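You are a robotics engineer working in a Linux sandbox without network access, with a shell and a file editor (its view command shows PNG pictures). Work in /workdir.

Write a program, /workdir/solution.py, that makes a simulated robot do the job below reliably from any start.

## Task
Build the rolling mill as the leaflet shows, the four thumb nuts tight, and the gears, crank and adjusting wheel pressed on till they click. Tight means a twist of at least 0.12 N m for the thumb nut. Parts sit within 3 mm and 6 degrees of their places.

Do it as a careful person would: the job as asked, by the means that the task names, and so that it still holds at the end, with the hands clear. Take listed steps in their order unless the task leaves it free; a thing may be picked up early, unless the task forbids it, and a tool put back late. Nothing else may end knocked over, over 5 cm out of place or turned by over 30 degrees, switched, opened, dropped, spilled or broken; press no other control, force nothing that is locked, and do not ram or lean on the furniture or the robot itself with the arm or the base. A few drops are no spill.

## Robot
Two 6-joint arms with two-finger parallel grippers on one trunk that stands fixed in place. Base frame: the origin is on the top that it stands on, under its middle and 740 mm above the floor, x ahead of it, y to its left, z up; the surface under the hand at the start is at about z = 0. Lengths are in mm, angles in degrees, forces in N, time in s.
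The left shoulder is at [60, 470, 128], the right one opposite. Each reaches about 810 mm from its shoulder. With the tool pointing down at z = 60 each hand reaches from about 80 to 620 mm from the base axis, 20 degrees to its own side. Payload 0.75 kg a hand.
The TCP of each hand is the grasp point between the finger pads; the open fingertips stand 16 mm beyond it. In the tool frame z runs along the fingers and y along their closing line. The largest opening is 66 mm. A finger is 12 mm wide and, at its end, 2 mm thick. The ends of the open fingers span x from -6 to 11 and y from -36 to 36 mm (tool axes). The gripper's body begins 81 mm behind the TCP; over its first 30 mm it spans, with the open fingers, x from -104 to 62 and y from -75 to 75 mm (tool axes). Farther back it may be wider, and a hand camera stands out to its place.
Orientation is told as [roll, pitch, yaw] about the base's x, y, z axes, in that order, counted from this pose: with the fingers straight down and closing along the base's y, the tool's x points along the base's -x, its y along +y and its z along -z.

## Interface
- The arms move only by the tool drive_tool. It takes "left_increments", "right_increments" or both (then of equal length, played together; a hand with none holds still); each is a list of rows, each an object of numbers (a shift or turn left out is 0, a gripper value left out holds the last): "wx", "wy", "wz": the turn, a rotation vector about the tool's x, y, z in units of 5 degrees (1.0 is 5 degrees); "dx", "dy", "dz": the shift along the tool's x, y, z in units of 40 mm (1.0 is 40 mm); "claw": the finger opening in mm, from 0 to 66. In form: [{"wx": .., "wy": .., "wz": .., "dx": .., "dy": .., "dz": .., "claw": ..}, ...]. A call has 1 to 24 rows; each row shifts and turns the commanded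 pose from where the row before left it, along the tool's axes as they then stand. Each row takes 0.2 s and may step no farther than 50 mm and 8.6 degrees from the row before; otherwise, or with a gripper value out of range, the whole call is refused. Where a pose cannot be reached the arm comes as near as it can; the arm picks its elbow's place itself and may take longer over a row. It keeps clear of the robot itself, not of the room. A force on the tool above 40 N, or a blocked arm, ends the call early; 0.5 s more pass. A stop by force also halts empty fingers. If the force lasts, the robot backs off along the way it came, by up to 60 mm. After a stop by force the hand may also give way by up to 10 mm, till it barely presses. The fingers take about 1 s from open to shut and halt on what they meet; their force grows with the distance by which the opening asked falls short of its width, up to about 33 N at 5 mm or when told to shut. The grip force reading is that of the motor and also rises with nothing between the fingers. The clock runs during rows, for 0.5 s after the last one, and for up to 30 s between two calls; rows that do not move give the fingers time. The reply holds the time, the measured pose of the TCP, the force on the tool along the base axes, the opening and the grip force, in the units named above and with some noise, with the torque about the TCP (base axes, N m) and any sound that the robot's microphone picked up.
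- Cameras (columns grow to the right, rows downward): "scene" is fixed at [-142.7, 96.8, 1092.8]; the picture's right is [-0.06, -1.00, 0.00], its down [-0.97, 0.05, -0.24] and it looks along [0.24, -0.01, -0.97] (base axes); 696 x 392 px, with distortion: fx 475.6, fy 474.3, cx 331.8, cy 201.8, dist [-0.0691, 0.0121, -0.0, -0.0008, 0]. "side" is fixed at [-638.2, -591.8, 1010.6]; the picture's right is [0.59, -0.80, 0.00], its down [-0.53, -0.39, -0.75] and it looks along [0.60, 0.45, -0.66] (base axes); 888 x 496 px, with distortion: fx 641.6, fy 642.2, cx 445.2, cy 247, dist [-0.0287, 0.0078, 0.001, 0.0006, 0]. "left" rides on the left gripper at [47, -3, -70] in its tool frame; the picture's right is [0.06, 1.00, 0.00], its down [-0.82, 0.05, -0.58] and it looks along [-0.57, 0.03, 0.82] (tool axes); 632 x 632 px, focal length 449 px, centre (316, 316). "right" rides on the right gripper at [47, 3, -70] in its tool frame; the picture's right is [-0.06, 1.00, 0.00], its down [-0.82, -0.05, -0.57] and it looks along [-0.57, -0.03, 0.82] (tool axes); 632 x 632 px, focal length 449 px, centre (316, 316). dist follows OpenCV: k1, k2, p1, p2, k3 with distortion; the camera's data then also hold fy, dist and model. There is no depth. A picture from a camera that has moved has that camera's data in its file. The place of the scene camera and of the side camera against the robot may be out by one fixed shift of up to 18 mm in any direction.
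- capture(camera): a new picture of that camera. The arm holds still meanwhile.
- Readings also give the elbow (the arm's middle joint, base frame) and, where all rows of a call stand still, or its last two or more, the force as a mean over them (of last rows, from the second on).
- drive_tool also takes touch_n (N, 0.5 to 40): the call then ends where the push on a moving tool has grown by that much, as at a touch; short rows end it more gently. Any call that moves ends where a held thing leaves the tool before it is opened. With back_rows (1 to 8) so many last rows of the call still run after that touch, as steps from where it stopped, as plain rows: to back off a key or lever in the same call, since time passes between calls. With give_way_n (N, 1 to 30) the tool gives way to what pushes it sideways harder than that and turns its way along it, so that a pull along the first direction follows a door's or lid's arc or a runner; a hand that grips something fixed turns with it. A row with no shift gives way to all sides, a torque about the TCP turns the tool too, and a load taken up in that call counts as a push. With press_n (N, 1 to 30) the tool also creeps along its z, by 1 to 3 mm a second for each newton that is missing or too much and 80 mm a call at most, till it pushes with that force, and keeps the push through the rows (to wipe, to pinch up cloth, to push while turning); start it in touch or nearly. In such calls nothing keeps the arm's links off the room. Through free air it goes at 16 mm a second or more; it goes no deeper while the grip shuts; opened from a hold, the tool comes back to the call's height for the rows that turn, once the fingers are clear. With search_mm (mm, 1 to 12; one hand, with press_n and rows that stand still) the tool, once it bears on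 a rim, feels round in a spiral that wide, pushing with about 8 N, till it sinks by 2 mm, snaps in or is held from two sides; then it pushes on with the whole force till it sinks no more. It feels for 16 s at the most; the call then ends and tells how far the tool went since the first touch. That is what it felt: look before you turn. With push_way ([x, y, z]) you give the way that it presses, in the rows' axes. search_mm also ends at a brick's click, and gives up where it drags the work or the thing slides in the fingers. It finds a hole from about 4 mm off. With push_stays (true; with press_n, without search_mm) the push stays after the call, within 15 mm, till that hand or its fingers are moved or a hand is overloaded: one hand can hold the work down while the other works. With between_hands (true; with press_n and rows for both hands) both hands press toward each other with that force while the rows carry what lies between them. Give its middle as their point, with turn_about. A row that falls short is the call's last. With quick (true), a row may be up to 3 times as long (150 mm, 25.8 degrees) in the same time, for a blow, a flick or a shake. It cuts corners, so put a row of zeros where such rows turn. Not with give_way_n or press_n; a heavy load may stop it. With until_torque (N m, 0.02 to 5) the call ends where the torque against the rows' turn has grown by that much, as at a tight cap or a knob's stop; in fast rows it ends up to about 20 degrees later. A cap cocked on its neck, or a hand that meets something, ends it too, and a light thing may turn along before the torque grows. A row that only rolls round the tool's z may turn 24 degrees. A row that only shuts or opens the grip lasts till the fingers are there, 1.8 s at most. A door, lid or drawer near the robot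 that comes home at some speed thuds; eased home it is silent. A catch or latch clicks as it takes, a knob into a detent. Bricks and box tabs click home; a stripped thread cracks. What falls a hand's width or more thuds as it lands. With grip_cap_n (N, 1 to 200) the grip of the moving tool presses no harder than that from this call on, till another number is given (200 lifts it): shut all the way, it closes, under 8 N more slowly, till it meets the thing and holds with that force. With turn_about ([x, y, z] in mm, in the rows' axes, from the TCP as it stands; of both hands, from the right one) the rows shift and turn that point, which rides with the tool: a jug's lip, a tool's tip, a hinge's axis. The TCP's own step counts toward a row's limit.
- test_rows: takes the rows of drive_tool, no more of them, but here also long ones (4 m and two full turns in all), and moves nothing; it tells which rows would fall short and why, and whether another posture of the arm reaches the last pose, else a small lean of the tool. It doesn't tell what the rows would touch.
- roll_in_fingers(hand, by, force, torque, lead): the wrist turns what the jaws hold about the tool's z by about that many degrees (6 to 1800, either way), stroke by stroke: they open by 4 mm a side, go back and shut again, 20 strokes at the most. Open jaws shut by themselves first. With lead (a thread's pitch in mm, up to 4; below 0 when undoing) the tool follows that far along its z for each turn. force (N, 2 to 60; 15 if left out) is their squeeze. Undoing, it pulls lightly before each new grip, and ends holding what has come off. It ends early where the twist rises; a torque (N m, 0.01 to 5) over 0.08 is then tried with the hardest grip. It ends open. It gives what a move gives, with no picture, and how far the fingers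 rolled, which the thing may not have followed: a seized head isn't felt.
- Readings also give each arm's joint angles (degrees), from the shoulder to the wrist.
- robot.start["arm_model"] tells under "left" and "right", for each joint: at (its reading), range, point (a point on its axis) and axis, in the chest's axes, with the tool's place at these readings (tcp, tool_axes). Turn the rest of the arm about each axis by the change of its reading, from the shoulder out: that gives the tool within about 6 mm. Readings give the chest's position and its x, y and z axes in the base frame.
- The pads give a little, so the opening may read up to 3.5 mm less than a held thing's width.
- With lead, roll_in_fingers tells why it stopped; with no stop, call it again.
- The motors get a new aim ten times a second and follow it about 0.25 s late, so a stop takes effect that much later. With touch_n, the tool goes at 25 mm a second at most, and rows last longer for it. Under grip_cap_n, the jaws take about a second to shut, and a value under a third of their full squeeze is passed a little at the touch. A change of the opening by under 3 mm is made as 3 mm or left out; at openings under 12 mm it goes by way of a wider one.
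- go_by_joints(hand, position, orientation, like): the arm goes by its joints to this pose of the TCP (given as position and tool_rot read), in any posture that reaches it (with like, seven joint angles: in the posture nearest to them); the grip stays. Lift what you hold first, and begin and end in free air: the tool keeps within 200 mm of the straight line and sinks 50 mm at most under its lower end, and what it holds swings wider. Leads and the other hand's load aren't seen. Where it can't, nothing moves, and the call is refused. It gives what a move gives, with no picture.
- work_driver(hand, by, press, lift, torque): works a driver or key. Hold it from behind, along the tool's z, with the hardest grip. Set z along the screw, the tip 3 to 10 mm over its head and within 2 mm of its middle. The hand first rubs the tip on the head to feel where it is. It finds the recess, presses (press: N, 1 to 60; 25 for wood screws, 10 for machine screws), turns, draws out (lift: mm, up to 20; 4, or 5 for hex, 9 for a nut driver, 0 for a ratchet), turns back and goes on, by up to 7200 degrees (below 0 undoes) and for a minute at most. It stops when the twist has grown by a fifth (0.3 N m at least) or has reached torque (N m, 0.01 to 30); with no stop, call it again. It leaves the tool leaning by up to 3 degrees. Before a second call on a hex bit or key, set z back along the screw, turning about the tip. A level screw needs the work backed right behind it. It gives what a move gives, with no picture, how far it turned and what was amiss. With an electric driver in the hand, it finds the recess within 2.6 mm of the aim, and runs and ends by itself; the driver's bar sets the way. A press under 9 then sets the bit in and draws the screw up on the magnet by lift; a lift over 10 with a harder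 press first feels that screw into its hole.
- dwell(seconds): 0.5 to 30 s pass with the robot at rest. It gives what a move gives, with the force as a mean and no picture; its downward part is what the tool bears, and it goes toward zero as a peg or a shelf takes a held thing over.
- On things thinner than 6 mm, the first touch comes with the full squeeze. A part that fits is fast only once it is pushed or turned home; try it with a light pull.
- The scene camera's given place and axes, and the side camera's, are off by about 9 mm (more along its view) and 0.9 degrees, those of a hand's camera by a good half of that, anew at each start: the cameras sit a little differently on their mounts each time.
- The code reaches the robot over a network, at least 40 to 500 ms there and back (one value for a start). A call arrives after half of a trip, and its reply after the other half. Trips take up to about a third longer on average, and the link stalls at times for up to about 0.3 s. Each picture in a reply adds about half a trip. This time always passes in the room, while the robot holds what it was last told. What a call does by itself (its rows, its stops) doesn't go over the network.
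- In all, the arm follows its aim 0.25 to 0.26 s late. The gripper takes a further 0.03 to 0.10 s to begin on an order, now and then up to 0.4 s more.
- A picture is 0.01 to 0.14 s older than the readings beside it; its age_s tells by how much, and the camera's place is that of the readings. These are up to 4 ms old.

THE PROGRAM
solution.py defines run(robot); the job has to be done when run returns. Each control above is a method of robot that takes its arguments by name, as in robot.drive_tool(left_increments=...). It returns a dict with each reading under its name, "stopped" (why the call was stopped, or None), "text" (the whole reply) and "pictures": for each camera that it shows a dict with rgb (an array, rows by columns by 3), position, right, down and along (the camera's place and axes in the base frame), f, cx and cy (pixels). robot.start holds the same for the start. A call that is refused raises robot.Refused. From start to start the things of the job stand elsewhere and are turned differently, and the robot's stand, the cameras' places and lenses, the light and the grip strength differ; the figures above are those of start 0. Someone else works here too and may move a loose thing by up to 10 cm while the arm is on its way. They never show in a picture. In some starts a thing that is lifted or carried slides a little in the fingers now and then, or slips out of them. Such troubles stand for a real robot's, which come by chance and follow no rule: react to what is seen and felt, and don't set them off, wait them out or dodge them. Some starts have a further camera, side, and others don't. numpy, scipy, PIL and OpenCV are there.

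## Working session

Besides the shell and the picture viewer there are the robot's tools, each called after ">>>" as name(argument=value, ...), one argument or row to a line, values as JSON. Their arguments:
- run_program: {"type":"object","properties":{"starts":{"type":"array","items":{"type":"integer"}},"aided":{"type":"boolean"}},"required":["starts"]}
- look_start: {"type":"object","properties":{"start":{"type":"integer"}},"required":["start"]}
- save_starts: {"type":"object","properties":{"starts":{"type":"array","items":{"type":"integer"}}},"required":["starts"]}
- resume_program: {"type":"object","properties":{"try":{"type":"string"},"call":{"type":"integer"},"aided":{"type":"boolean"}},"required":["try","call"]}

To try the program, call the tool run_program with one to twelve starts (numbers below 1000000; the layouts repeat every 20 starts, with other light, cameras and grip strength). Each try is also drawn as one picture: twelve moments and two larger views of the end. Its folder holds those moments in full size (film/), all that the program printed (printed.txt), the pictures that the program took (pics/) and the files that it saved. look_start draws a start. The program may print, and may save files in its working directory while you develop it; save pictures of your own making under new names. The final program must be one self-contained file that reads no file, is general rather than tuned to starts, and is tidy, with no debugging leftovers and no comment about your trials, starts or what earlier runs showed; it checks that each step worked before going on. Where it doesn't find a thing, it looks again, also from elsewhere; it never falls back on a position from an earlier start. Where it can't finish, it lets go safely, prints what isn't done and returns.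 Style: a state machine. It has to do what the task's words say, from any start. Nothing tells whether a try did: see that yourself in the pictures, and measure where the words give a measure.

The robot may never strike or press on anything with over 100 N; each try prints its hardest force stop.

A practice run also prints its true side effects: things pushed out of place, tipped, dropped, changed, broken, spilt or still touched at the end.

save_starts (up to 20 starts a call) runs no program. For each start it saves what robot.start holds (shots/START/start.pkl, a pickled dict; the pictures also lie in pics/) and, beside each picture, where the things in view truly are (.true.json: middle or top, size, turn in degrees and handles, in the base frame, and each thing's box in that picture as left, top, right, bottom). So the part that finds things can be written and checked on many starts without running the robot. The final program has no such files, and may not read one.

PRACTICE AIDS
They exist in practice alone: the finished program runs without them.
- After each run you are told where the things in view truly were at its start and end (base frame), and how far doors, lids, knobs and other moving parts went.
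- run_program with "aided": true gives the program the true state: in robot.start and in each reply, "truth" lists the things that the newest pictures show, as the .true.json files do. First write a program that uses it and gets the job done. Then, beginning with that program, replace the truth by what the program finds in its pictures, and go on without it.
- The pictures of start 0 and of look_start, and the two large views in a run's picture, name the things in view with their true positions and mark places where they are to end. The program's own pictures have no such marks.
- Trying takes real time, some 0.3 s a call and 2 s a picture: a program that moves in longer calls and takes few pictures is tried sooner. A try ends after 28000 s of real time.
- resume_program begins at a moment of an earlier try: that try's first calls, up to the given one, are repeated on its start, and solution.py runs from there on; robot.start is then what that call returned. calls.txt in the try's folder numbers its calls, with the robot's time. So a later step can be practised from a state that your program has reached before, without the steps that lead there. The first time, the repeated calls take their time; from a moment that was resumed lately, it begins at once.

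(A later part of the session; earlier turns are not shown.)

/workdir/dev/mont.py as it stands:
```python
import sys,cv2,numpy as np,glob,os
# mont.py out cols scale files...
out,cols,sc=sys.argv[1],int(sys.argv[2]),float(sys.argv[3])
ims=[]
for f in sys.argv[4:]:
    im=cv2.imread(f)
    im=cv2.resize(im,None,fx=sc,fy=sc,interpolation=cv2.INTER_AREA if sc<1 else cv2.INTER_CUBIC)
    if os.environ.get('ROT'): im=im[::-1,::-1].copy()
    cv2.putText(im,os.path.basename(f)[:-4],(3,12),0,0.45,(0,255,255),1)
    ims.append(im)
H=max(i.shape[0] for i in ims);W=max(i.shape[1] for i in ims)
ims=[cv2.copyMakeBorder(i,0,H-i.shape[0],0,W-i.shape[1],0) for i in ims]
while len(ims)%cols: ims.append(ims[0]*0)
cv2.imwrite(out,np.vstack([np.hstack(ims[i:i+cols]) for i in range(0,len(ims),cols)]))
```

```bash
cd /workdir; for s in 122 126; do echo "#### $s"; grep -v "sight . \(frame\|thumb\|yoke\|bottom\|spacer\|pressure\|plain\|grooved\|crank\|adjusting\)\|travel\|feed lag\|admit \|creep" runs/039_start$s/log.txt | awk '/LET FALL/{f=1} f' | cut -c1-170 | grep -v "sight r gear True 0.[5-9]" | head -120; done
```

```text
#### 122
[  33  162] LET FALL gear [ 250.03 -368.18   80.98] tilt 120
[  34  163]    grip 47.3 -> 47.1 0.0 
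[  34  163] == recover gear inhand [-1.47  0.06  0.05  0.1  -0.24  0.28]
[  34  163]   forget gear [ 249.82 -368.42   80.79]
[  35  165] == search gear inhand [-1.47  0.06  0.05  0.1  -0.24  0.28]
[  39  205]   examine gear at [ 217. -289.   44.] tilt 87 head -107 TRUE off [-61.  91.  37.] tilt 180
[  45  291]    hyp m-4 0.32/306 0.55/569 0.46/496 0.14/349 at [ 211. -262.   38.] tilt 112 head 96 TRUE off [ 74. -99.  25.] tilt 0
[  45  291]    hyp m-127 0.63/299 0.15/317 0.24/363 0.36/501 at [ 212. -288.   39.] tilt 88 head 110 TRUE off [-66.  92.  32.] tilt 180
[  45  291]    hyp m-157 0.51/469 0.28/430 0.24/363 0.33/468 at [ 210. -265.   41.] tilt 87 head 72 TRUE off [  73. -102.   28.] tilt 0
[  45  291]   EXAMINED gear refused
[  45  291]   examine gear at [ 274. -376.   14.] tilt 173 head -81 TRUE off [-4.  4.  7.] tilt 180
[  52  355]    hyp m100 0.74/268 0.47/354 0.47/343 0.45/349 at [ 278. -374.    6.] tilt 179 head -81 TRUE off [ 0.  6. -1.] tilt 180
[  52  355]    hyp m-113 0.33/304 0.19/448 0.52/570 0.30/463 at [ 272. -342.   22.] tilt 114 head 86 TRUE off [-6. 38. 15.] tilt 180
[  52  355]    hyp m-168 0.40/322 0.12/647 0.51/580 0.36/357 at [ 277. -347.   15.] tilt 65 head 104 TRUE off [-1. 33.  8.] tilt 180
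[  52  355]   EXAMINED gear admitted
[  52  355] == choose gear inhand [-1.51  0.04 -0.34  0.07 -0.24  0.2 ]
[  52  359]   PICK gear righting w 32 lean 37 cam 0.60 risk 0 awk 352 rest tilt 98
[  52  359] == reach gear 
[  55  378]    sight r gear True 0.43  440 [-1.08 -0.37 -0.79 -0.26 -1.19 -0.19] alt 0.43
[  56  379]    grip 41 -> 40.9 0.0 
[  59  383]    sight r gear False 0.34  626 [ 0.16 -0.21  0.51 -0.06 -3.   -0.03] alt 0.34
[  59  383]   forget gear [ 278.7  -373.56   14.19]
[  59  383] SETBACK reach gear Setback('the gear is not where it was')
[  59  383] == recover gear 
[  60  384]    grip 50.9 -> 51.1 0.0 
[  61  386] == search gear 
[  64  421]   examine gear at [ 293. -242.   47.] tilt 96 head -88 TRUE off [ 15. 138.  40.] tilt 180
[  70  525]    hyp m52 0.70/455 0.33/338 0.39/345 0.31/473 at [ 295. -226.   38.] tilt 80 head 172 TRUE off [ 17. 154.  31.] tilt 180
[  70  525]    hyp m-0 0.67/446 0.32/358 0.37/363 0.30/502 at [ 297. -239.   41.] tilt 80 head -164 TRUE off [ 19. 141.  34.] tilt 180
[  70  525]    hyp m-104 0.70/436 0.17/558 0.32/526 0.38/398 at [ 291. -237.   50.] tilt 89 head -88 TRUE off [ 13. 143.  43.] tilt 180
[  70  525]   EXAMINED gear refused
[  70  525]   examine gear at [ 296. -255.   37.] tilt 82 head 93 TRUE off [ 18. 125.  30.] tilt 180
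[  77  613]    hyp m32 0.69/509 0.30/538 0.38/491 0.27/375 at [ 295. -246.   42.] tilt 97 head -88 TRUE off [ 17. 134.  35.] tilt 180
[  77  613]    hyp m-7 0.66/480 0.34/390 0.34/371 0.29/503 at [ 298. -249.   37.] tilt 80 head -88 TRUE off [ 20. 131.  30.] tilt 180
[  77  613]    hyp m-24 0.47/428 0.35/369 0.32/353 0.44/502 at [ 305. -258.   21.] tilt 87 head -89 TRUE off [ 27. 122.  14.] tilt 180
[  77  613]   EXAMINED gear refused
[  77  613]   examine gear at [ 279. -374.   20.] tilt 161 head 175 TRUE off [ 1.  6. 13.] tilt 180
[  84  686]    hyp m117 0.69/274 0.47/352 0.50/348 0.49/347 at [ 279. -375.    7.] tilt 178 head 176 TRUE off [ 1.  5. -0.] tilt 180
[  84  686]    hyp m-306 0.43/373 0.20/584 0.22/423 0.25/347 at [ 274. -348.   13.] tilt 79 head 109 TRUE off [-4. 32.  6.] tilt 180
[  84  686]    hyp m-357 0.32/441 0.27/625 0.24/437 0.23/372 at [ 265. -356.   32.] tilt 84 head -75 TRUE off [-13.  24.  25.] tilt 180
[  84  686]   EXAMINED gear admitted
[  84  686] == choose gear 
[  84  696]   PICK gear righting w 32 lean 47 cam 0.73 risk 0 awk 367 rest tilt 92
[  84  696] == reach gear 
[  86  710]    sight r gear True 0.43  449 [ 0.77  0.41 -0.77 -0.93  1.17 -0.24] alt 0.42
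[  87  711]    grip 41 -> 40.9 0.1 
[  90  715]    sight r gear False 0.36  620 [ 0.27 -0.1   0.66 -2.17  1.62 -0.34] alt 0.37
[  90  715]   forget gear [ 278.17 -374.45   14.22]
[  90  715] SETBACK reach gear Setback('the gear is not where it was')
[  90  715] == recover gear 
[  91  716]    grip 50.9 -> 51.1 0.1 
[  92  717] == search gear 
[  95  746]   examine gear at [ 296. -257.   34.] tilt 100 head 95 TRUE off [ 18. 123.  27.] tilt 180
[ 101  815]    hyp m90 0.65/661 0.40/421 0.32/390 0.30/524 at [ 289. -246.   47.] tilt 78 head -162 TRUE off [ 11. 134.  40.] tilt 180
[ 101  815]    hyp m16 0.65/568 0.32/510 0.37/478 0.28/375 at [ 300. -248.   35.] tilt 103 head 98 TRUE off [ 22. 132.  28.] tilt 180
[ 101  815]    hyp m13 0.64/629 0.34/391 0.33/376 0.27/526 at [ 299. -254.   37.] tilt 79 head -87 TRUE off [ 21. 126.  30.] tilt 180
[ 101  815]   EXAMINED gear refused
[ 101  815]   examine gear at [ 163. -342.    9.] tilt 99 head -175 TRUE off [-115.   38.    2.] tilt 180
[ 107  874]    hyp m-274 0.14/193 0.27/462 0.08/358 at [ 159. -346.   20.] tilt 121 head 139 TRUE off [-119.   34.   13.] tilt 180
[ 107  874]    hyp m-559 0.09/292 0.28/467 0.13/822 at [ 160. -347.   29.] tilt 45 head -13 TRUE off [-118.   33.   22.] tilt 180
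[ 107  874]   EXAMINED gear refused
[ 107  874]   examine gear at [ 276. -375.   20.] tilt 169 head -156 TRUE off [-2.  5. 13.] tilt 180
[ 114  944]    hyp m88 0.66/276 0.47/355 0.48/343 0.47/345 at [ 279. -375.    7.] tilt 179 head -173 TRUE off [ 1.  5. -0.] tilt 180
[ 114  944]    hyp m-206 0.49/352 0.20/564 0.36/408 0.27/336 at [ 286. -336.   16.] tilt 75 head 105 TRUE off [ 8. 44.  9.] tilt 180
[ 114  944]    hyp m-247 0.22/275 0.20/385 0.33/349 0.22/385 at [ 276. -382.   16.] tilt 107 head -158 TRUE off [-2. -2.  9.] tilt 180
[ 114  944]   EXAMINED gear admitted
[ 114  944] == choose gear 
[ 114  949]   PICK gear righting w 32 lean 35 cam 0.58 risk 0 awk 344 rest tilt 98
[ 114  949] == reach gear 
[ 116  967]    sight r gear True 0.44  444 [ 0.56  0.52 -0.08 -1.44  0.23 -0.16] alt 0.44
[ 117  968]    grip 41 -> 40.9 0.1 
[ 120  972]    sight r gear False 0.37  625 [ 0.2   0.11  0.4  -3.19  0.34 -0.26] alt 0.35
[ 120  972]   forget gear [ 278.56 -374.38   13.89]
[ 120  972] SETBACK reach gear Setback('the gear is not where it was')
[ 120  972] == recover gear 
[ 121  973]    grip 50.9 -> 51.1 0.0 
[ 122  975] == search gear 
[ 125 1001]   examine gear at [ 295. -231.   40.] tilt 93 head -82 TRUE off [ 17. 149.  33.] tilt 180
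[ 131 1066]    hyp m41 0.67/437 0.32/307 0.42/359 0.31/477 at [ 297. -230.   31.] tilt 86 head 98 TRUE off [ 19. 150.  24.] tilt 180
[ 131 1066]    hyp m-20 0.73/425 0.27/381 0.40/383 0.26/519 at [ 292. -230.   45.] tilt 85 head 94 TRUE off [ 14. 150.  38.] tilt 180
[ 131 1066]    hyp m-41 0.55/320 0.21/431 0.26/464 0.63/446 at [ 301. -224.   17.] tilt 82 head 29 TRUE off [ 23. 156.  10.] tilt 180
[ 131 1066]   EXAMINED gear refused
[ 131 1066]   examine gear at [ 296. -231.   24.] tilt 90 head 98 TRUE off [ 18. 149.  17.] tilt 180
[ 138 1149]    hyp m81 0.62/396 0.32/291 0.36/346 0.48/521 at [ 305. -231.   24.] tilt 89 head -86 TRUE off [ 27. 149.  17.] tilt 180
[ 138 1149]    hyp m1 0.71/393 0.20/312 0.30/301 0.37/375 at [ 294. -230.   25.] tilt 92 head 95 TRUE off [ 16. 150.  18.] tilt 180
[ 138 1149]    hyp m-86 0.66/396 0.32/353 0.34/406 0.27/574 at [ 298. -246.   33.] tilt 82 head -125 TRUE off [ 20. 134.  26.] tilt 180
[ 138 1149]   EXAMINED gear refused
[ 138 1149]   examine gear at [ 298. -246.   47.] tilt 80 head -81 TRUE off [ 20. 134.  40.] tilt 180
[ 145 1237]    hyp m57 0.57/395 0.34/338 0.32/350 0.51/481 at [ 305. -239.   24.] tilt 89 head 87 TRUE off [ 27. 141.  17.] tilt 180
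[ 145 1237]    hyp m42 0.66/405 0.36/493 0.34/455 0.37/343 at [ 302. -232.   31.] tilt 98 head -87 TRUE off [ 24. 148.  24.] tilt 180
[ 145 1237]    hyp m-19 0.52/322 0.27/496 0.25/447 0.63/487 at [ 300. -224.   18.] tilt 79 head -81 TRUE off [ 22. 156.  11.] tilt 180
[ 145 1237]   EXAMINED gear refused
[ 147 1265]   examine gear at [ 282. -256.   44.] tilt 95 head 96 TRUE off [  4. 124.  37.] tilt 180
[ 153 1331]    hyp m94 0.36/281 0.49/550 0.58/556 0.25/380 at [ 273. -257.   47.] tilt 112 head 3 TRUE off [ -5. 123.  40.] tilt 180
[ 153 1331]    hyp m-10 0.54/397 0.34/369 0.43/403 0.33/525 at [ 277. -261.   40.] tilt 79 head -17 TRUE off [ -1. 119.  33.] tilt 180
[ 153 1331]    hyp m-13 0.56/72 0.25/355 0.26/339 0.58/512 at [ 305. -245.   32.] tilt 88 head -84 TRUE off [ 27. 135.  25.] tilt 180
[ 153 1331]   EXAMINED gear refused
[ 153 1331]   examine gear at [ 212. -272.   13.] tilt 102 head 87 TRUE off [-66. 108.   6.] tilt 180
[ 160 1401]    hyp m-69 0.56/156 0.12/236 0.18/236 0.46/433 at [ 212. -264.    9.] tilt 109 head 90 TRUE off [  75. -101.   -4.] tilt 0
[ 160 1401]    hyp m-80 0.39/336 0.12/373 0.16/387 0.57/643 at [ 218. -289.   41.] tilt 111 head 74 TRUE off [-60.  91.  34.] tilt 180
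[ 160 1401]    hyp m-112 0.53/288 0.18/269 0.14/268 0.40/431 at [ 212. -277.   10.] tilt 107 head -91 TRUE off [-66. 103.   3.] tilt 180
[ 160 1401]   EXAMINED gear refused
[ 160 1401]   examine gear at [ 280. -373.   15.] tilt 169 head -44 TRUE off [2. 7. 8.] tilt 180
[ 167 1456]    hyp m98 0.65/286 0.47/354 0.48/355 0.50/353 at [ 280. -375.    7.] tilt 180 head -57 TRUE off [2. 5. 0.] tilt 180
[ 167 1456]    hyp m-506 0.21/478 0.23/524 0.16/523 0.29/395 at [ 283. -381.   11.] tilt 95 head 11 TRUE off [ 5. -1.  4.] tilt 180
[ 167 1456]    hyp m-674 0.36/553 0.27/701 0.26/700 0.24/708 at [ 279. -377.   11.] tilt 7 head 136 TRUE off [1. 3. 4.] tilt 180
[ 167 1456]   EXAMINED gear admitted
[ 167 1456] == choose gear 
[ 167 1458]   PICK gear righting w 32 lean 36 cam 0.58 risk 0 awk 328 rest tilt 98
[ 167 1458] == reach gear 
[ 170 1483]    sight r gear True 0.44  439 [-0.51 -0.48  0.21  0.28 -1.31 -0.  ] alt 0.45
[ 171 1484]    grip 41 -> 40.9 0.0 
[ 174 1487]    sight r gear False 0.37  620 [-0.24  0.25  0.35  0.89 -2.71  0.05] alt 0.35
[ 174 1487]   forget gear [ 279.69 -374.11   13.81]
[ 174 1487] SETBACK reach gear Setback('the gear is not where it was')
[ 174 1487] == recover gear 
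[ 175 1488]    grip 50.9 -> 51.1 0.1 
[ 176 1490] == search gear 
[ 179 1500]   examine gear at [ 280. -373.   19.] tilt 165 head -76 TRUE off [ 2.  7. 12.] tilt 180
[ 185 1537]    hyp m110 0.69/276 0.48/352 0.48/351 0.49/349 at [ 280. -375.    7.] tilt 180 head -76 TRUE off [ 2.  5. -0.] tilt 180
#### 126
[  35  155] LET FALL gear [ 272.21 -361.85  119.38] tilt 110
[  36  156]   <drive_tool> heard: thud
[  36  156]    grip 47.0 -> 47.0 0.1 
[  36  156] == recover gear inhand [-0.12  0.06  0.28  0.14 -0.32  0.3 ]
[  36  156]   forget gear [ 272.63 -361.72  119.48]
[  37  157] == search gear inhand [-0.12  0.06  0.28  0.14 -0.32  0.3 ]
[  40  197]   examine gear at [ 168. -354.   33.] tilt 84 head 0 TRUE off [-121.   48.   26.] tilt 180
[  46  290]    hyp m-85 0.59/511 0.45/476 0.22/368 0.26/540 at [ 168. -359.   18.] tilt 86 head 1 TRUE off [-121.   43.   11.] tilt 180
[  46  290]   EXAMINED gear refused
[  46  290]   examine gear at [ 167. -354.   17.] tilt 84 head -4 TRUE off [-122.   48.   10.] tilt 180
[  52  343]   EXAMINED gear refused
[  52  343]   examine gear at [ 204. -363.   33.] tilt 87 head 151 TRUE off [-85.  39.  26.] tilt 180
[  59  435]    hyp m-72 0.56/452 0.26/538 0.37/435 0.42/400 at [ 213. -363.   18.] tilt 78 head -65 TRUE off [-76.  39.  11.] tilt 180
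[  59  435]    hyp m-177 0.56/460 0.16/554 0.35/494 0.37/410 at [ 202. -365.   24.] tilt 76 head 111 TRUE off [-87.  37.  17.] tilt 180
[  59  435]    hyp m-197 0.57/429 0.44/467 0.23/478 0.18/567 at [ 217. -358.   20.] tilt 83 head -167 TRUE off [-72.  44.  13.] tilt 180
[  59  435]   EXAMINED gear refused
[  61  479]   examine gear at [ 311. -227.   21.] tilt 101 head -20 TRUE off [157. -58.   8.] tilt 0
[  67  568]    hyp m75 0.56/857 0.40/448 0.14/277 at [ 285. -205.   52.] tilt 114 head 151 TRUE off [131. -36.  39.] tilt 0
[  67  568]    hyp m-197 0.41/684 0.46/580 0.08/500 at [ 288. -196.   48.] tilt 65 head 28 TRUE off [134. -27.  35.] tilt 0
[  67  568]    hyp m-219 0.49/408 0.24/492 0.27/554 0.26/380 at [ 315. -255.   29.] tilt 102 head -53 TRUE off [ 26. 147.  22.] tilt 180
[  67  568]   EXAMINED gear refused
[  67  568]   examine gear at [ 253. -355.   30.] tilt 84 head -90 TRUE off [-36.  47.  23.] tilt 180
[  74  650]    hyp m-142 0.47/345 0.46/488 0.19/349 0.15/349 at [ 284. -364.   22.] tilt 104 head 154 TRUE off [-5. 38. 15.] tilt 180
[  74  650]    hyp m-571 0.32/429 0.21/343 0.10/400 0.08/620 at [ 273. -385.   24.] tilt 74 head 142 TRUE off [-16.  17.  17.] tilt 180
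[  74  650]   EXAMINED gear refused
[  74  650]   examine gear at [ 294. -404.    5.] tilt 172 head 143 TRUE off [ 5. -2. -2.] tilt 180
[  81  742]    hyp m98 0.69/261 0.46/374 0.49/367 0.48/375 at [ 294. -405.    5.] tilt 179 head -80 TRUE off [ 5. -3. -2.] tilt 180
[  81  742]    hyp m-536 0.33/387 0.16/444 0.14/424 0.15/559 at [ 301. -401.   20.] tilt 72 head -44 TRUE off [12.  1. 13.] tilt 180
[  81  742]    hyp m-653 0.39/539 0.28/784 0.23/752 0.25/684 at [ 296. -410.   10.] tilt 16 head -37 TRUE off [ 7. -8.  3.] tilt 180
[  81  742]   EXAMINED gear admitted
[  81  742] == choose gear inhand [-0.33  0.05  0.01  0.19 -0.34  0.32]
[  81  750]   PICK gear righting w 32 lean 35 cam 0.58 risk 0 awk 405 rest tilt 98
[  81  750] == reach gear 
[  84  767]    sight r gear True 0.45  447 [-0.96 -0.27 -0.13 -0.33 -1.47 -0.07] alt 0.45
[  85  769]    grip 41 -> 40.9 0.1 
[  88  772]    sight r gear False 0.36  653 [ 0.15 -0.28  0.   -0.65 -2.65  0.16] alt 0.34
[  88  772]   forget gear [ 294.49 -404.17   12.04]
[  88  772] SETBACK reach gear Setback('the gear is not where it was')
[  88  772] == recover gear 
[  89  773]    grip 50.9 -> 51.0 0.1 
[  90  775] == search gear 
[  94  802]   examine gear at [ 312. -270.   30.] tilt 92 head 173 TRUE off [ 23. 132.  23.] tilt 180
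[ 100  877]    hyp m116 0.34/275 0.48/597 0.62/676 0.18/387 at [ 286. -289.   48.] tilt 108 head 15 TRUE off [ -3. 113.  41.] tilt 180
[ 100  877]   EXAMINED gear refused
[ 100  877]   examine gear at [ 316. -256.   18.] tilt 80 head -95 TRUE off [ 27. 146.  11.] tilt 180
[ 107  948]    hyp m-185 0.73/376 0.23/558 0.31/612 0.26/470 at [ 310. -275.   42.] tilt 103 head 119 TRUE off [ 21. 127.  35.] tilt 180
[ 107  948]   EXAMINED gear refused
[ 107  948]   examine gear at [ 310. -338.   27.] tilt 83 head 87 TRUE off [21. 64. 20.] tilt 180
[ 114 1020]    hyp m-3 0.51/391 0.31/367 0.30/384 0.46/552 at [ 313. -346.   19.] tilt 87 head -96 TRUE off [24. 56. 12.] tilt 180
[ 114 1020]    hyp m-19 0.52/426 0.32/391 0.25/345 0.44/533 at [ 314. -337.   18.] tilt 87 head 85 TRUE off [25. 65. 11.] tilt 180
[ 114 1020]   EXAMINED gear refused
[ 116 1045]   examine gear at [ 270. -353.   32.] tilt 86 head 177 TRUE off [-19.  49.  25.] tilt 180
[ 122 1112]   EXAMINED gear refused
[ 122 1112]   examine gear at [ 222. -292.   10.] tilt 98 head -107 TRUE off [-67. 110.   3.] tilt 180
[ 129 1195]    hyp m94 0.23/215 0.62/394 0.55/462 0.26/304 at [ 220. -300.   11.] tilt 114 head 2 TRUE off [-69. 102.   4.] tilt 180
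[ 129 1195]    hyp m-213 0.51/434 0.23/408 0.19/437 0.32/538 at [ 221. -283.   35.] tilt 93 head -119 TRUE off [  67. -114.   22.] tilt 0
[ 129 1195]    hyp m-276 0.25/357 0.46/597 0.33/508 0.17/558 at [ 213. -280.   30.] tilt 58 head 10 TRUE off [  59. -111.   17.] tilt 0
[ 129 1195]   EXAMINED gear refused
[ 129 1195]   examine gear at [ 295. -408.    8.] tilt 150 head 70 TRUE off [ 6. -6.  1.] tilt 180
[ 136 1257]    hyp m89 0.65/298 0.49/374 0.49/362 0.45/366 at [ 294. -406.    5.] tilt 179 head -97 TRUE off [ 5. -4. -2.] tilt 180
[ 136 1257]    hyp m-160 0.58/311 0.43/402 0.17/412 0.20/377 at [ 289. -395.   21.] tilt 167 head -134 TRUE off [-0.  7. 14.] tilt 180
[ 136 1257]    hyp m-669 0.36/587 0.28/777 0.24/737 0.25/664 at [ 296. -411.   10.] tilt 16 head -106 TRUE off [ 7. -9.  3.] tilt 180
[ 136 1257]   EXAMINED gear admitted
[ 136 1257] == choose gear 
[ 136 1262]   PICK gear righting w 32 lean 37 cam 0.60 risk 0 awk 393 rest tilt 98
[ 136 1262] == reach gear 
[ 138 1279]    sight r gear True 0.44  454 [-0.41  0.83  0.2  -0.9  -1.2  -0.03] alt 0.44
[ 139 1280]    grip 41 -> 40.9 0.1 
[ 142 1285]    sight r gear False 0.37  649 [ 0.06  0.06  0.66 -2.47 -2.34  0.05] alt 0.37
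[ 142 1285]   forget gear [ 293.74 -405.52   12.04]
[ 142 1285] SETBACK reach gear Setback('the gear is not where it was')
[ 142 1285] == recover gear 
[ 143 1286]    grip 50.9 -> 51.0 0.0 
[ 144 1288] == search gear 
[ 147 1305]   examine gear at [ 313. -275.   26.] tilt 94 head 86 TRUE off [ 24. 127.  19.] tilt 180
[ 153 1365]    hyp m-11 0.74/490 0.26/520 0.28/499 0.35/408 at [ 315. -273.   34.] tilt 100 head 85 TRUE off [ 26. 129.  27.] tilt 180
[ 153 1365]   EXAMINED gear refused
[ 153 1365]   examine gear at [ 312. -285.   38.] tilt 84 head -95 TRUE off [ 23. 117.  31.] tilt 180
[ 160 1439]    hyp m-12 0.51/625 0.33/429 0.40/443 0.33/564 at [ 291. -291.   44.] tilt 85 head -95 TRUE off [  2. 111.  37.] tilt 180
[ 160 1439]    hyp m-171 0.45/564 0.29/474 0.42/453 0.26/553 at [ 285. -292.   47.] tilt 89 head 89 TRUE off [ -4. 110.  40.] tilt 180
[ 160 1439]   EXAMINED gear refused
[ 160 1439]   examine gear at [ 312. -298.   29.] tilt 82 head 36 TRUE off [ 23. 104.  22.] tilt 180
[ 167 1497]    hyp m83 0.71/570 0.32/441 0.40/380 0.32/490 at [ 312. -276.   35.] tilt 83 head 85 TRUE off [ 23. 126.  28.] tilt 180
[ 167 1497]   EXAMINED gear refused
[ 169 1518]   examine gear at [ 244. -264.   47.] tilt 87 head 85 TRUE off [ 90. -95.  34.] tilt 0
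[ 175 1568]    hyp m-125 0.56/546 0.16/413 0.22/413 0.34/541 at [ 240. -268.   55.] tilt 93 head 78 TRUE off [ 86. -99.  42.] tilt 0
[ 175 1568]    hyp m-195 0.52/494 0.16/417 0.23/400 0.30/525 at [ 239. -262.   53.] tilt 93 head -99 TRUE off [ 85. -93.  40.] tilt 0
[ 175 1568]    hyp m-262 0.50/571 0.16/448 0.23/390 0.25/487 at [ 230. -246.   54.] tilt 95 head -93 TRUE off [ 76. -77.  41.] tilt 0
[ 175 1568]   EXAMINED gear refused
[ 175 1568]   examine gear at [ 236. -278.   53.] tilt 93 head 79 TRUE off [  82. -109.   40.] tilt 0
[ 182 1635]    hyp m-242 0.43/446 0.16/380 0.30/448 0.36/554 at [ 221. -303.   37.] tilt 90 head 82 TRUE off [-68.  99.  30.] tilt 180
[ 182 1635]    hyp m-482 0.29/564 0.06/396 0.14/514 0.40/517 at [ 231. -268.   48.] tilt 113 head -9 TRUE off [ 77. -99.  35.] tilt 0
[ 182 1635]    hyp m-683 0.17/362 0.02/631 0.11/396 0.16/387 at [ 229. -283.   43.] tilt 95 head 161 TRUE off [-60. 119.  36.] tilt 180
[ 182 1635]   EXAMINED gear refused
[ 182 1635]   examine gear at [ 163. -340.   39.] tilt 99 head -6 TRUE off [-126.   62.   32.] tilt 180
[ 189 1692]    hyp m-581 0.05/495 0.14/357 0.10/382 0.29/554 at [ 174. -331.   39.] tilt 105 head -92 TRUE off [-115.   71.   32.] tilt 180
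[ 189 1692]   EXAMINED gear refused
[ 191 1719]   examine gear at [  41. -358.   35.] tilt 81 head -176 TRUE off [-113. -189.   22.] tilt 0
[ 198 1786]    hyp m59 0.54/352 0.51/352 0.27/357 0.56/264 at [  52. -360.   18.] tilt 103 head 169 TRUE off [-102. -191.    5.] tilt 0
[ 198 1786]    hyp m23 0.57/353 0.43/353 0.26/367 0.52/274 at [  56. -361.   13.] tilt 101 head 179 TRUE off [ -98. -192.    0.] tilt 0
[ 198 1786]    hyp m-745 0.19/534 0.01/386 0.13/397 0.12/475 at [  34. -351.   31.] tilt 56 head -86 TRUE off [-120. -182.   18.] tilt 0
[ 198 1786]   EXAMINED gear refused
[ 198 1786]   examine gear at [  39. -360.   10.] tilt 83 head -3 TRUE off [-115. -191.   -3.] tilt 0
[ 204 1831]    hyp m113 0.60/402 0.46/360 0.45/367 at [  37. -353.   32.] tilt 95 head 171 TRUE off [-117. -184.   19.] tilt 0
[ 204 1831]    hyp m109 0.63/342 0.30/347 0.56/429 at [  35. -361.    9.] tilt 90 head -4 TRUE off [-119. -192.   -4.] tilt 0
[ 204 1831]   EXAMINED gear admitted
[ 204 1831] == choose gear 
[ 204 1833]   PICK gear righting w 32 lean 25 cam 0.42 risk 0 awk 19 rest tilt 94
[ 204 1833] == reach gear 
[ 207 1844]    grip 41 -> 40.9 0.1 
[ 208 1846]   <drive_tool> right hand out of reach, approached as far as the arm can: row 3 (row 3: the arm would meet the robot's body; short by 7.0 mm and 1.0 degrees)
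[ 208 1846] SETBACK reach gear Setback('the right arm was stopped: out of reach')
[ 208 1846] == recover gear 
[ 209 1847]    grip 50.9 -> 51.0 0.0 
[ 210 1849] == search gear 
[ 210 1849] == choose gear 
[ 210 1851]   PICK gear righting w 32 lean 41 cam 0.62 risk 0 awk 12 rest tilt 94
[ 210 1851] == reach gear 
[ 213 1857]    sight r gear True 0.41  516 [ 4.87  2.07 -1.93  0.98  1.69  0.05] alt 0.40
[ 214 1858]    grip 41 -> 40.9 0.0 
```

```bash
cd /workdir; ls runs/039_start122/v00[45]*.jpg; python3 dev/mont.py /tmp/m1.png 3 0.55 runs/039_start122/v0039.jpg runs/039_start122/v0052.jpg runs/039_start122/v0055.jpg runs/039_start122/v0059.jpg runs/039_start122/v0047.jpg runs/039_start122/v0050.jpg; for s in 122 126 127 131 124 134; do echo "#### $s"; grep "LET FALL\|PICK\|SETBACK\|RESULT\|admitted\|== put_down\|out of reach\|grip 0" runs/039_start$s/log.txt | cut -c1-190; done
```

```text
runs/039_start122/v0041.jpg
runs/039_start122/v0043.jpg
runs/039_start122/v0045.jpg
runs/039_start122/v0048.jpg
runs/039_start122/v0050.jpg
runs/039_start122/v0052.jpg
runs/039_start122/v0055.jpg
runs/039_start122/v0059.jpg
#### 122
[  28  132]    grip 0 -> 31.3 29.2 
[  33  162] LET FALL gear [ 250.03 -368.18   80.98] tilt 120
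[  52  355]   EXAMINED gear admitted
[  52  359]   PICK gear righting w 32 lean 37 cam 0.60 risk 0 awk 352 rest tilt 98
[  59  383] SETBACK reach gear Setback('the gear is not where it was')
[  84  686]   EXAMINED gear admitted
[  84  696]   PICK gear righting w 32 lean 47 cam 0.73 risk 0 awk 367 rest tilt 92
[  90  715] SETBACK reach gear Setback('the gear is not where it was')
[ 114  944]   EXAMINED gear admitted
[ 114  949]   PICK gear righting w 32 lean 35 cam 0.58 risk 0 awk 344 rest tilt 98
[ 120  972] SETBACK reach gear Setback('the gear is not where it was')
[ 167 1456]   EXAMINED gear admitted
[ 167 1458]   PICK gear righting w 32 lean 36 cam 0.58 risk 0 awk 328 rest tilt 98
[ 174 1487] SETBACK reach gear Setback('the gear is not where it was')
[ 185 1537]   EXAMINED gear admitted
[ 185 1540]   PICK gear righting w 32 lean 36 cam 0.58 risk 0 awk 342 rest tilt 98
[ 191 1560] SETBACK reach gear Setback('the gear is not where it was')
[ 202 1626]   EXAMINED gear admitted
[ 202 1630]   PICK gear righting w 32 lean 36 cam 0.59 risk 0 awk 318 rest tilt 98
[ 208 1649] SETBACK reach gear Setback('the gear is not where it was')
[ 241 1943]   EXAMINED gear admitted
[ 241 1946]   PICK gear righting w 32 lean 48 cam -0.74 risk 0 awk 374 rest tilt 94
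[ 252 1975]    grip 0 -> 30.7 28.8 
[ 254 1980] == put_down gear inhand [0. 0. 0. 0. 0. 0.]
[ 352 2793]   EXAMINED gear admitted
[ 352 2793] RESULT failed gear 2688s
#### 126
[  31  139]    grip 0 -> 31.0 32.7 
[  35  155] LET FALL gear [ 272.21 -361.85  119.38] tilt 110
[  81  742]   EXAMINED gear admitted
[  81  750]   PICK gear righting w 32 lean 35 cam 0.58 risk 0 awk 405 rest tilt 98
[  88  772] SETBACK reach gear Setback('the gear is not where it was')
[ 136 1257]   EXAMINED gear admitted
[ 136 1262]   PICK gear righting w 32 lean 37 cam 0.60 risk 0 awk 393 rest tilt 98
[ 142 1285] SETBACK reach gear Setback('the gear is not where it was')
[ 204 1831]   EXAMINED gear admitted
[ 204 1833]   PICK gear righting w 32 lean 25 cam 0.42 risk 0 awk 19 rest tilt 94
[ 208 1846]   <drive_tool> right hand out of reach, approached as far as the arm can: row 3 (row 3: the arm would meet the robot's body; short by 7.0 mm and 1.0 degrees)
[ 208 1846] SETBACK reach gear Setback('the right arm was stopped: out of reach')
[ 210 1851]   PICK gear righting w 32 lean 41 cam 0.62 risk 0 awk 12 rest tilt 94
[ 215 1860]   <drive_tool> right hand out of reach, approached as far as the arm can: row 3 (row 3: the arm would meet the robot's body; short by 5.0 mm and 0.0 degrees)
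[ 215 1860] SETBACK reach gear Setback('the right arm was stopped: out of reach')
[ 217 1864]   PICK gear righting w 32 lean 19 cam 0.26 risk 0 awk 64 rest tilt 94
[ 222 1873]   <drive_tool> right hand out of reach, approached as far as the arm can: row 3 (row 3: the arm would meet the robot's body; short by 7.0 mm and 0.0 degrees)
[ 222 1873] SETBACK reach gear Setback('the right arm was stopped: out of reach')
[ 224 1878]   PICK gear righting w 32 lean 30 cam 0.45 risk 0 awk 31 rest tilt 94
[ 229 1885]   <drive_tool> right hand out of reach, approached as far as the arm can: row 4 (row 4: the arm would meet the robot's body; short by 6.0 mm and 0.0 degrees)
[ 229 1886] SETBACK reach gear Setback('the right arm was stopped: out of reach')
[ 231 1892]   PICK gear righting w 32 lean 30 cam -0.46 risk 0 awk 54 rest tilt 92
[ 239 1906] SETBACK reach gear Setback('the gear is not where it was')
[ 287 2326]   EXAMINED gear admitted
[ 287 2326] RESULT failed gear 2218s
#### 127
[  30  137]    grip 0 -> 31.3 33.3 
[  34  162] LET FALL gear [ 280.15 -312.86   99.64] tilt 130
[ 162 1562] SETBACK choose gear Setback('there is no gear within reach')
[ 280 2642] RESULT failed gear 2530s
#### 131
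[  30  142]    grip 0 -> 41.5 32.6 
[  33  178] LET FALL adjusting wheel [ 269.52 -339.71   53.06] tilt 61
[  44  309]   EXAMINED adjusting wheel admitted
[  44  318]   PICK adjusting wheel righting w 44 lean 39 cam 0.63 risk 0 awk 71 rest tilt 2
[  55  347]    grip 0 -> 42.4 33.1 
[  57  357] == put_down adjusting wheel inhand [-0. -0. -0.  0.  0.  0.]
[  75  480]   EXAMINED adjusting wheel admitted
[  75  505]   PICK adjusting wheel normal w 44 lean 0 cam -0.00 risk 0 awk 96 
[  87  544]    grip 0 -> 41.5 32.8 
[  89  548] RESULT held adjusting wheel fallen True picks 2 setbacks 1 431s at [ 447. -433.   29.] tilt 1 head -112
[  89  549] == put_down adjusting wheel inhand [ 0.97 -0.02  0.18 -0.24  0.33  0.49]
[ 111  595]    grip 0 -> 31.3 33.3 
[ 115  614] LET FALL gear [ 236.33 -385.78  100.97] tilt 130
[ 128  731]   EXAMINED gear admitted
[ 128  743]   PICK gear righting w 32 lean 36 cam 0.59 risk 0 awk 433 rest tilt 98
[ 139  766]    grip 0 -> 31.3 33.1 
[ 141  774] == put_down gear inhand [-0. -0. -0.  0.  0.  0.]
[ 245 1793]   EXAMINED gear admitted
[ 245 1797]   PICK gear righting w 32 lean 51 cam 0.22 risk 44710 awk 1324 rest tilt 88
[ 247 1813]   <drive_tool> right hand out of reach, approached as far as the arm can: row 1 (row 1: the arm would meet the robot's body; short by 4.0 mm and 1.0 degrees)
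[ 247 1814] SETBACK reach gear Setback('the right arm was stopped: out of reach')
[ 248 1818]   PICK gear righting w 32 lean 51 cam 0.22 risk 45110 awk 1324 rest tilt 88
[ 250 1823]   <drive_tool> right hand out of reach, approached as far as the arm can: row 18 (row 18: the arm would meet the robot's body; short by 7.0 mm and 1.0 degrees)
[ 250 1823] SETBACK reach gear Setback('the right arm was stopped: out of reach')
[ 251 1828]   PICK gear righting w 32 lean 51 cam 0.22 risk 45510 awk 1324 rest tilt 88
[ 253 1832]   <drive_tool> right hand out of reach, approached as far as the arm can: row 10 (row 10: the arm would meet the robot's body; short by 5.0 mm and 1.0 degrees)
[ 253 1832] SETBACK reach gear Setback('the right arm was stopped: out of reach')
[ 254 1836]   PICK gear righting w 32 lean 51 cam 0.22 risk 45910 awk 1324 rest tilt 88
[ 256 1839]   <drive_tool> right hand out of reach, approached as far as the arm can: row 5 (row 5: the arm would meet the robot's body; short by 7.0 mm and 1.0 degrees)
[ 256 1839] SETBACK reach gear Setback('the right arm was stopped: out of reach')
[ 257 1843]   PICK gear righting w 32 lean 51 cam 0.22 risk 46310 awk 1324 rest tilt 88
[ 259 1846]   <drive_tool> right hand out of reach, approached as far as the arm can: row 5 (row 5: the arm would meet the robot's body; short by 9.0 mm and 1.0 degrees)
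[ 259 1846] SETBACK reach gear Setback('the right arm was stopped: out of reach')
[ 260 1851]   PICK gear righting w 32 lean 51 cam 0.22 risk 46710 awk 1324 rest tilt 88
[ 262 1853]   <drive_tool> right hand out of reach, approached as far as the arm can: row 4 (row 4: the arm would meet the robot's body; short by 12.0 mm and 1.0 degrees)
[ 262 1853] SETBACK reach gear Setback('the right arm was stopped: out of reach')
[ 263 1857]   PICK gear righting w 32 lean 51 cam 0.22 risk 47110 awk 1324 rest tilt 88
[ 265 1860]   <drive_tool> right hand out of reach, approached as far as the arm can: row 4 (row 4: the arm would meet the robot's body; short by 10.0 mm and 1.0 degrees)
[ 265 1860] SETBACK reach gear Setback('the right arm was stopped: out of reach')
[ 266 1864]   PICK gear righting w 32 lean 51 cam 0.22 risk 47510 awk 1324 rest tilt 88
[ 268 1868]   <drive_tool> right hand out of reach, approached as far as the arm can: row 3 (row 3: the arm would meet the robot's body; short by 10.0 mm and 0.0 degrees)
[ 268 1868] SETBACK reach gear Setback('the right arm was stopped: out of reach')
[ 273 1881] RESULT failed gear 1307s
#### 124
[  32  175]    grip 0 -> 41.4 32.8 
[  36  193] LET FALL adjusting wheel [ 266.66 -301.31  103.09] tilt 116
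[  47  303]   EXAMINED adjusting wheel admitted
[  47  309]   PICK adjusting wheel righting w 20 lean 50 cam 0.77 risk 163 awk 20 rest tilt 92
[  59  352]    grip 0 -> 29.6 31.5 
[  59  352] SETBACK grasp adjusting wheel Setback('the adjusting wheel is not between the fingers')
[  71  500]   EXAMINED adjusting wheel admitted
[  71  516]   PICK adjusting wheel righting w 20 lean 49 cam 0.71 risk 149 awk 2 rest tilt 92
[  82  556]    grip 0 -> 29.3 30.9 
[  82  556] SETBACK grasp adjusting wheel Setback('the adjusting wheel is not between the fingers')
[  93  685]   EXAMINED adjusting wheel admitted
[  93  705]   PICK adjusting wheel righting w 20 lean 36 cam 0.59 risk 117 awk 4 rest tilt 92
[ 104  734]    grip 0 -> 24.7 27.5 
[ 104  734] SETBACK grasp adjusting wheel Setback('the adjusting wheel is not between the fingers')
[ 115  840]   EXAMINED adjusting wheel admitted
[ 115  848]   PICK adjusting wheel righting w 20 lean 39 cam 0.54 risk 141 awk 17 rest tilt 92
[ 126  884] SETBACK reach adjusting wheel Setback("something is in the right hand's way")
[ 128  908]   PICK adjusting wheel righting w 20 lean 18 cam 0.29 risk 83 awk 12 rest tilt 92
[ 135  924] SETBACK reach adjusting wheel Setback('the adjusting wheel is not where it was')
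[ 146 1011]   EXAMINED adjusting wheel admitted
[ 146 1019]   PICK adjusting wheel righting w 20 lean 50 cam 0.69 risk 102 awk 21 rest tilt 92
[ 157 1060]    grip 0 -> 27.4 28.4 
[ 157 1060] SETBACK grasp adjusting wheel Setback('the adjusting wheel is not between the fingers')
[ 160 1073] SETBACK search adjusting wheel Setback('the right arm finds no free way')
[ 171 1174]   EXAMINED adjusting wheel admitted
[ 171 1188]   PICK adjusting wheel righting w 20 lean 37 cam 0.61 risk 135 awk 14 rest tilt 92
[ 182 1231] SETBACK reach adjusting wheel Setback("something is in the right hand's way")
[ 186 1243] RESULT failed adjusting wheel 1090s
#### 134
[  33  156]    grip 0 -> 30.8 29.6 
[  37  174] LET FALL gear [ 290.34 -362.26  122.06] tilt 111
[  48  288]   EXAMINED gear admitted
[  48  293]   PICK gear normal w 32 lean 34 cam 0.56 risk 122 awk 553 
[  59  320]    grip 0 -> 31.2 30.1 
[  61  323] RESULT held gear fallen True picks 1 setbacks 1 188s at [ 288. -404.   35.] tilt 1 head 41 TRUE off [ 3. -7. -1.] tilt 1
[  61  323] == put_down gear inhand [-0.3   0.07  0.21  0.19 -0.22  0.37]
[  85  384]    grip 0 -> 41.8 30.0 
[  88  411] LET FALL adjusting wheel [ 293.69 -332.33   54.52] tilt 61
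[  99  541]   EXAMINED adjusting wheel admitted
[  99  556]   PICK adjusting wheel righting w 44 lean 15 cam 0.26 risk 0 awk 77 rest tilt 2
[ 110  583]    grip 0 -> 42.2 29.6 
[ 111  585] SETBACK grasp adjusting wheel Setback('the right arm was stopped: stopped in row 3 (right hand): the held thing left the tool; the commanded pose is now the measured one')
[ 122  715]   EXAMINED adjusting wheel admitted
[ 122  738]   PICK adjusting wheel normal w 44 lean 10 cam -0.15 risk 0 awk 31 
[ 133  764]    grip 0 -> 42.6 30.0 
[ 135  768] RESULT held adjusting wheel fallen True picks 2 setbacks 2 400s at [ 287. -327.   37.] tilt 7 head 66
[ 135  768] == put_down adjusting wheel inhand [ 0.37  0.1  -0.41  0.34  0.07  0.29][ WARN:0@0.063] global loadsave.cpp:275 findDecoder imread_('runs/039_start122/v0047.jpg'): can't open/read file: check file path/integrity
Traceback (most recent call last):
  File "/workdir/dev/mont.py", line 7, in <module>
    im=cv2.resize(im,None,fx=sc,fy=sc,interpolation=cv2.INTER_AREA if sc<1 else cv2.INTER_CUBIC)
cv2.error: OpenCV(4.12.0) /io/opencv/modules/imgproc/src/resize.cpp:4208: error: (-215:Assertion failed) !ssize.empty() in function 'resize'
```

View /tmp/m1.png

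```text
The path /tmp/m1.png does not exist. Please provide a valid path.
```

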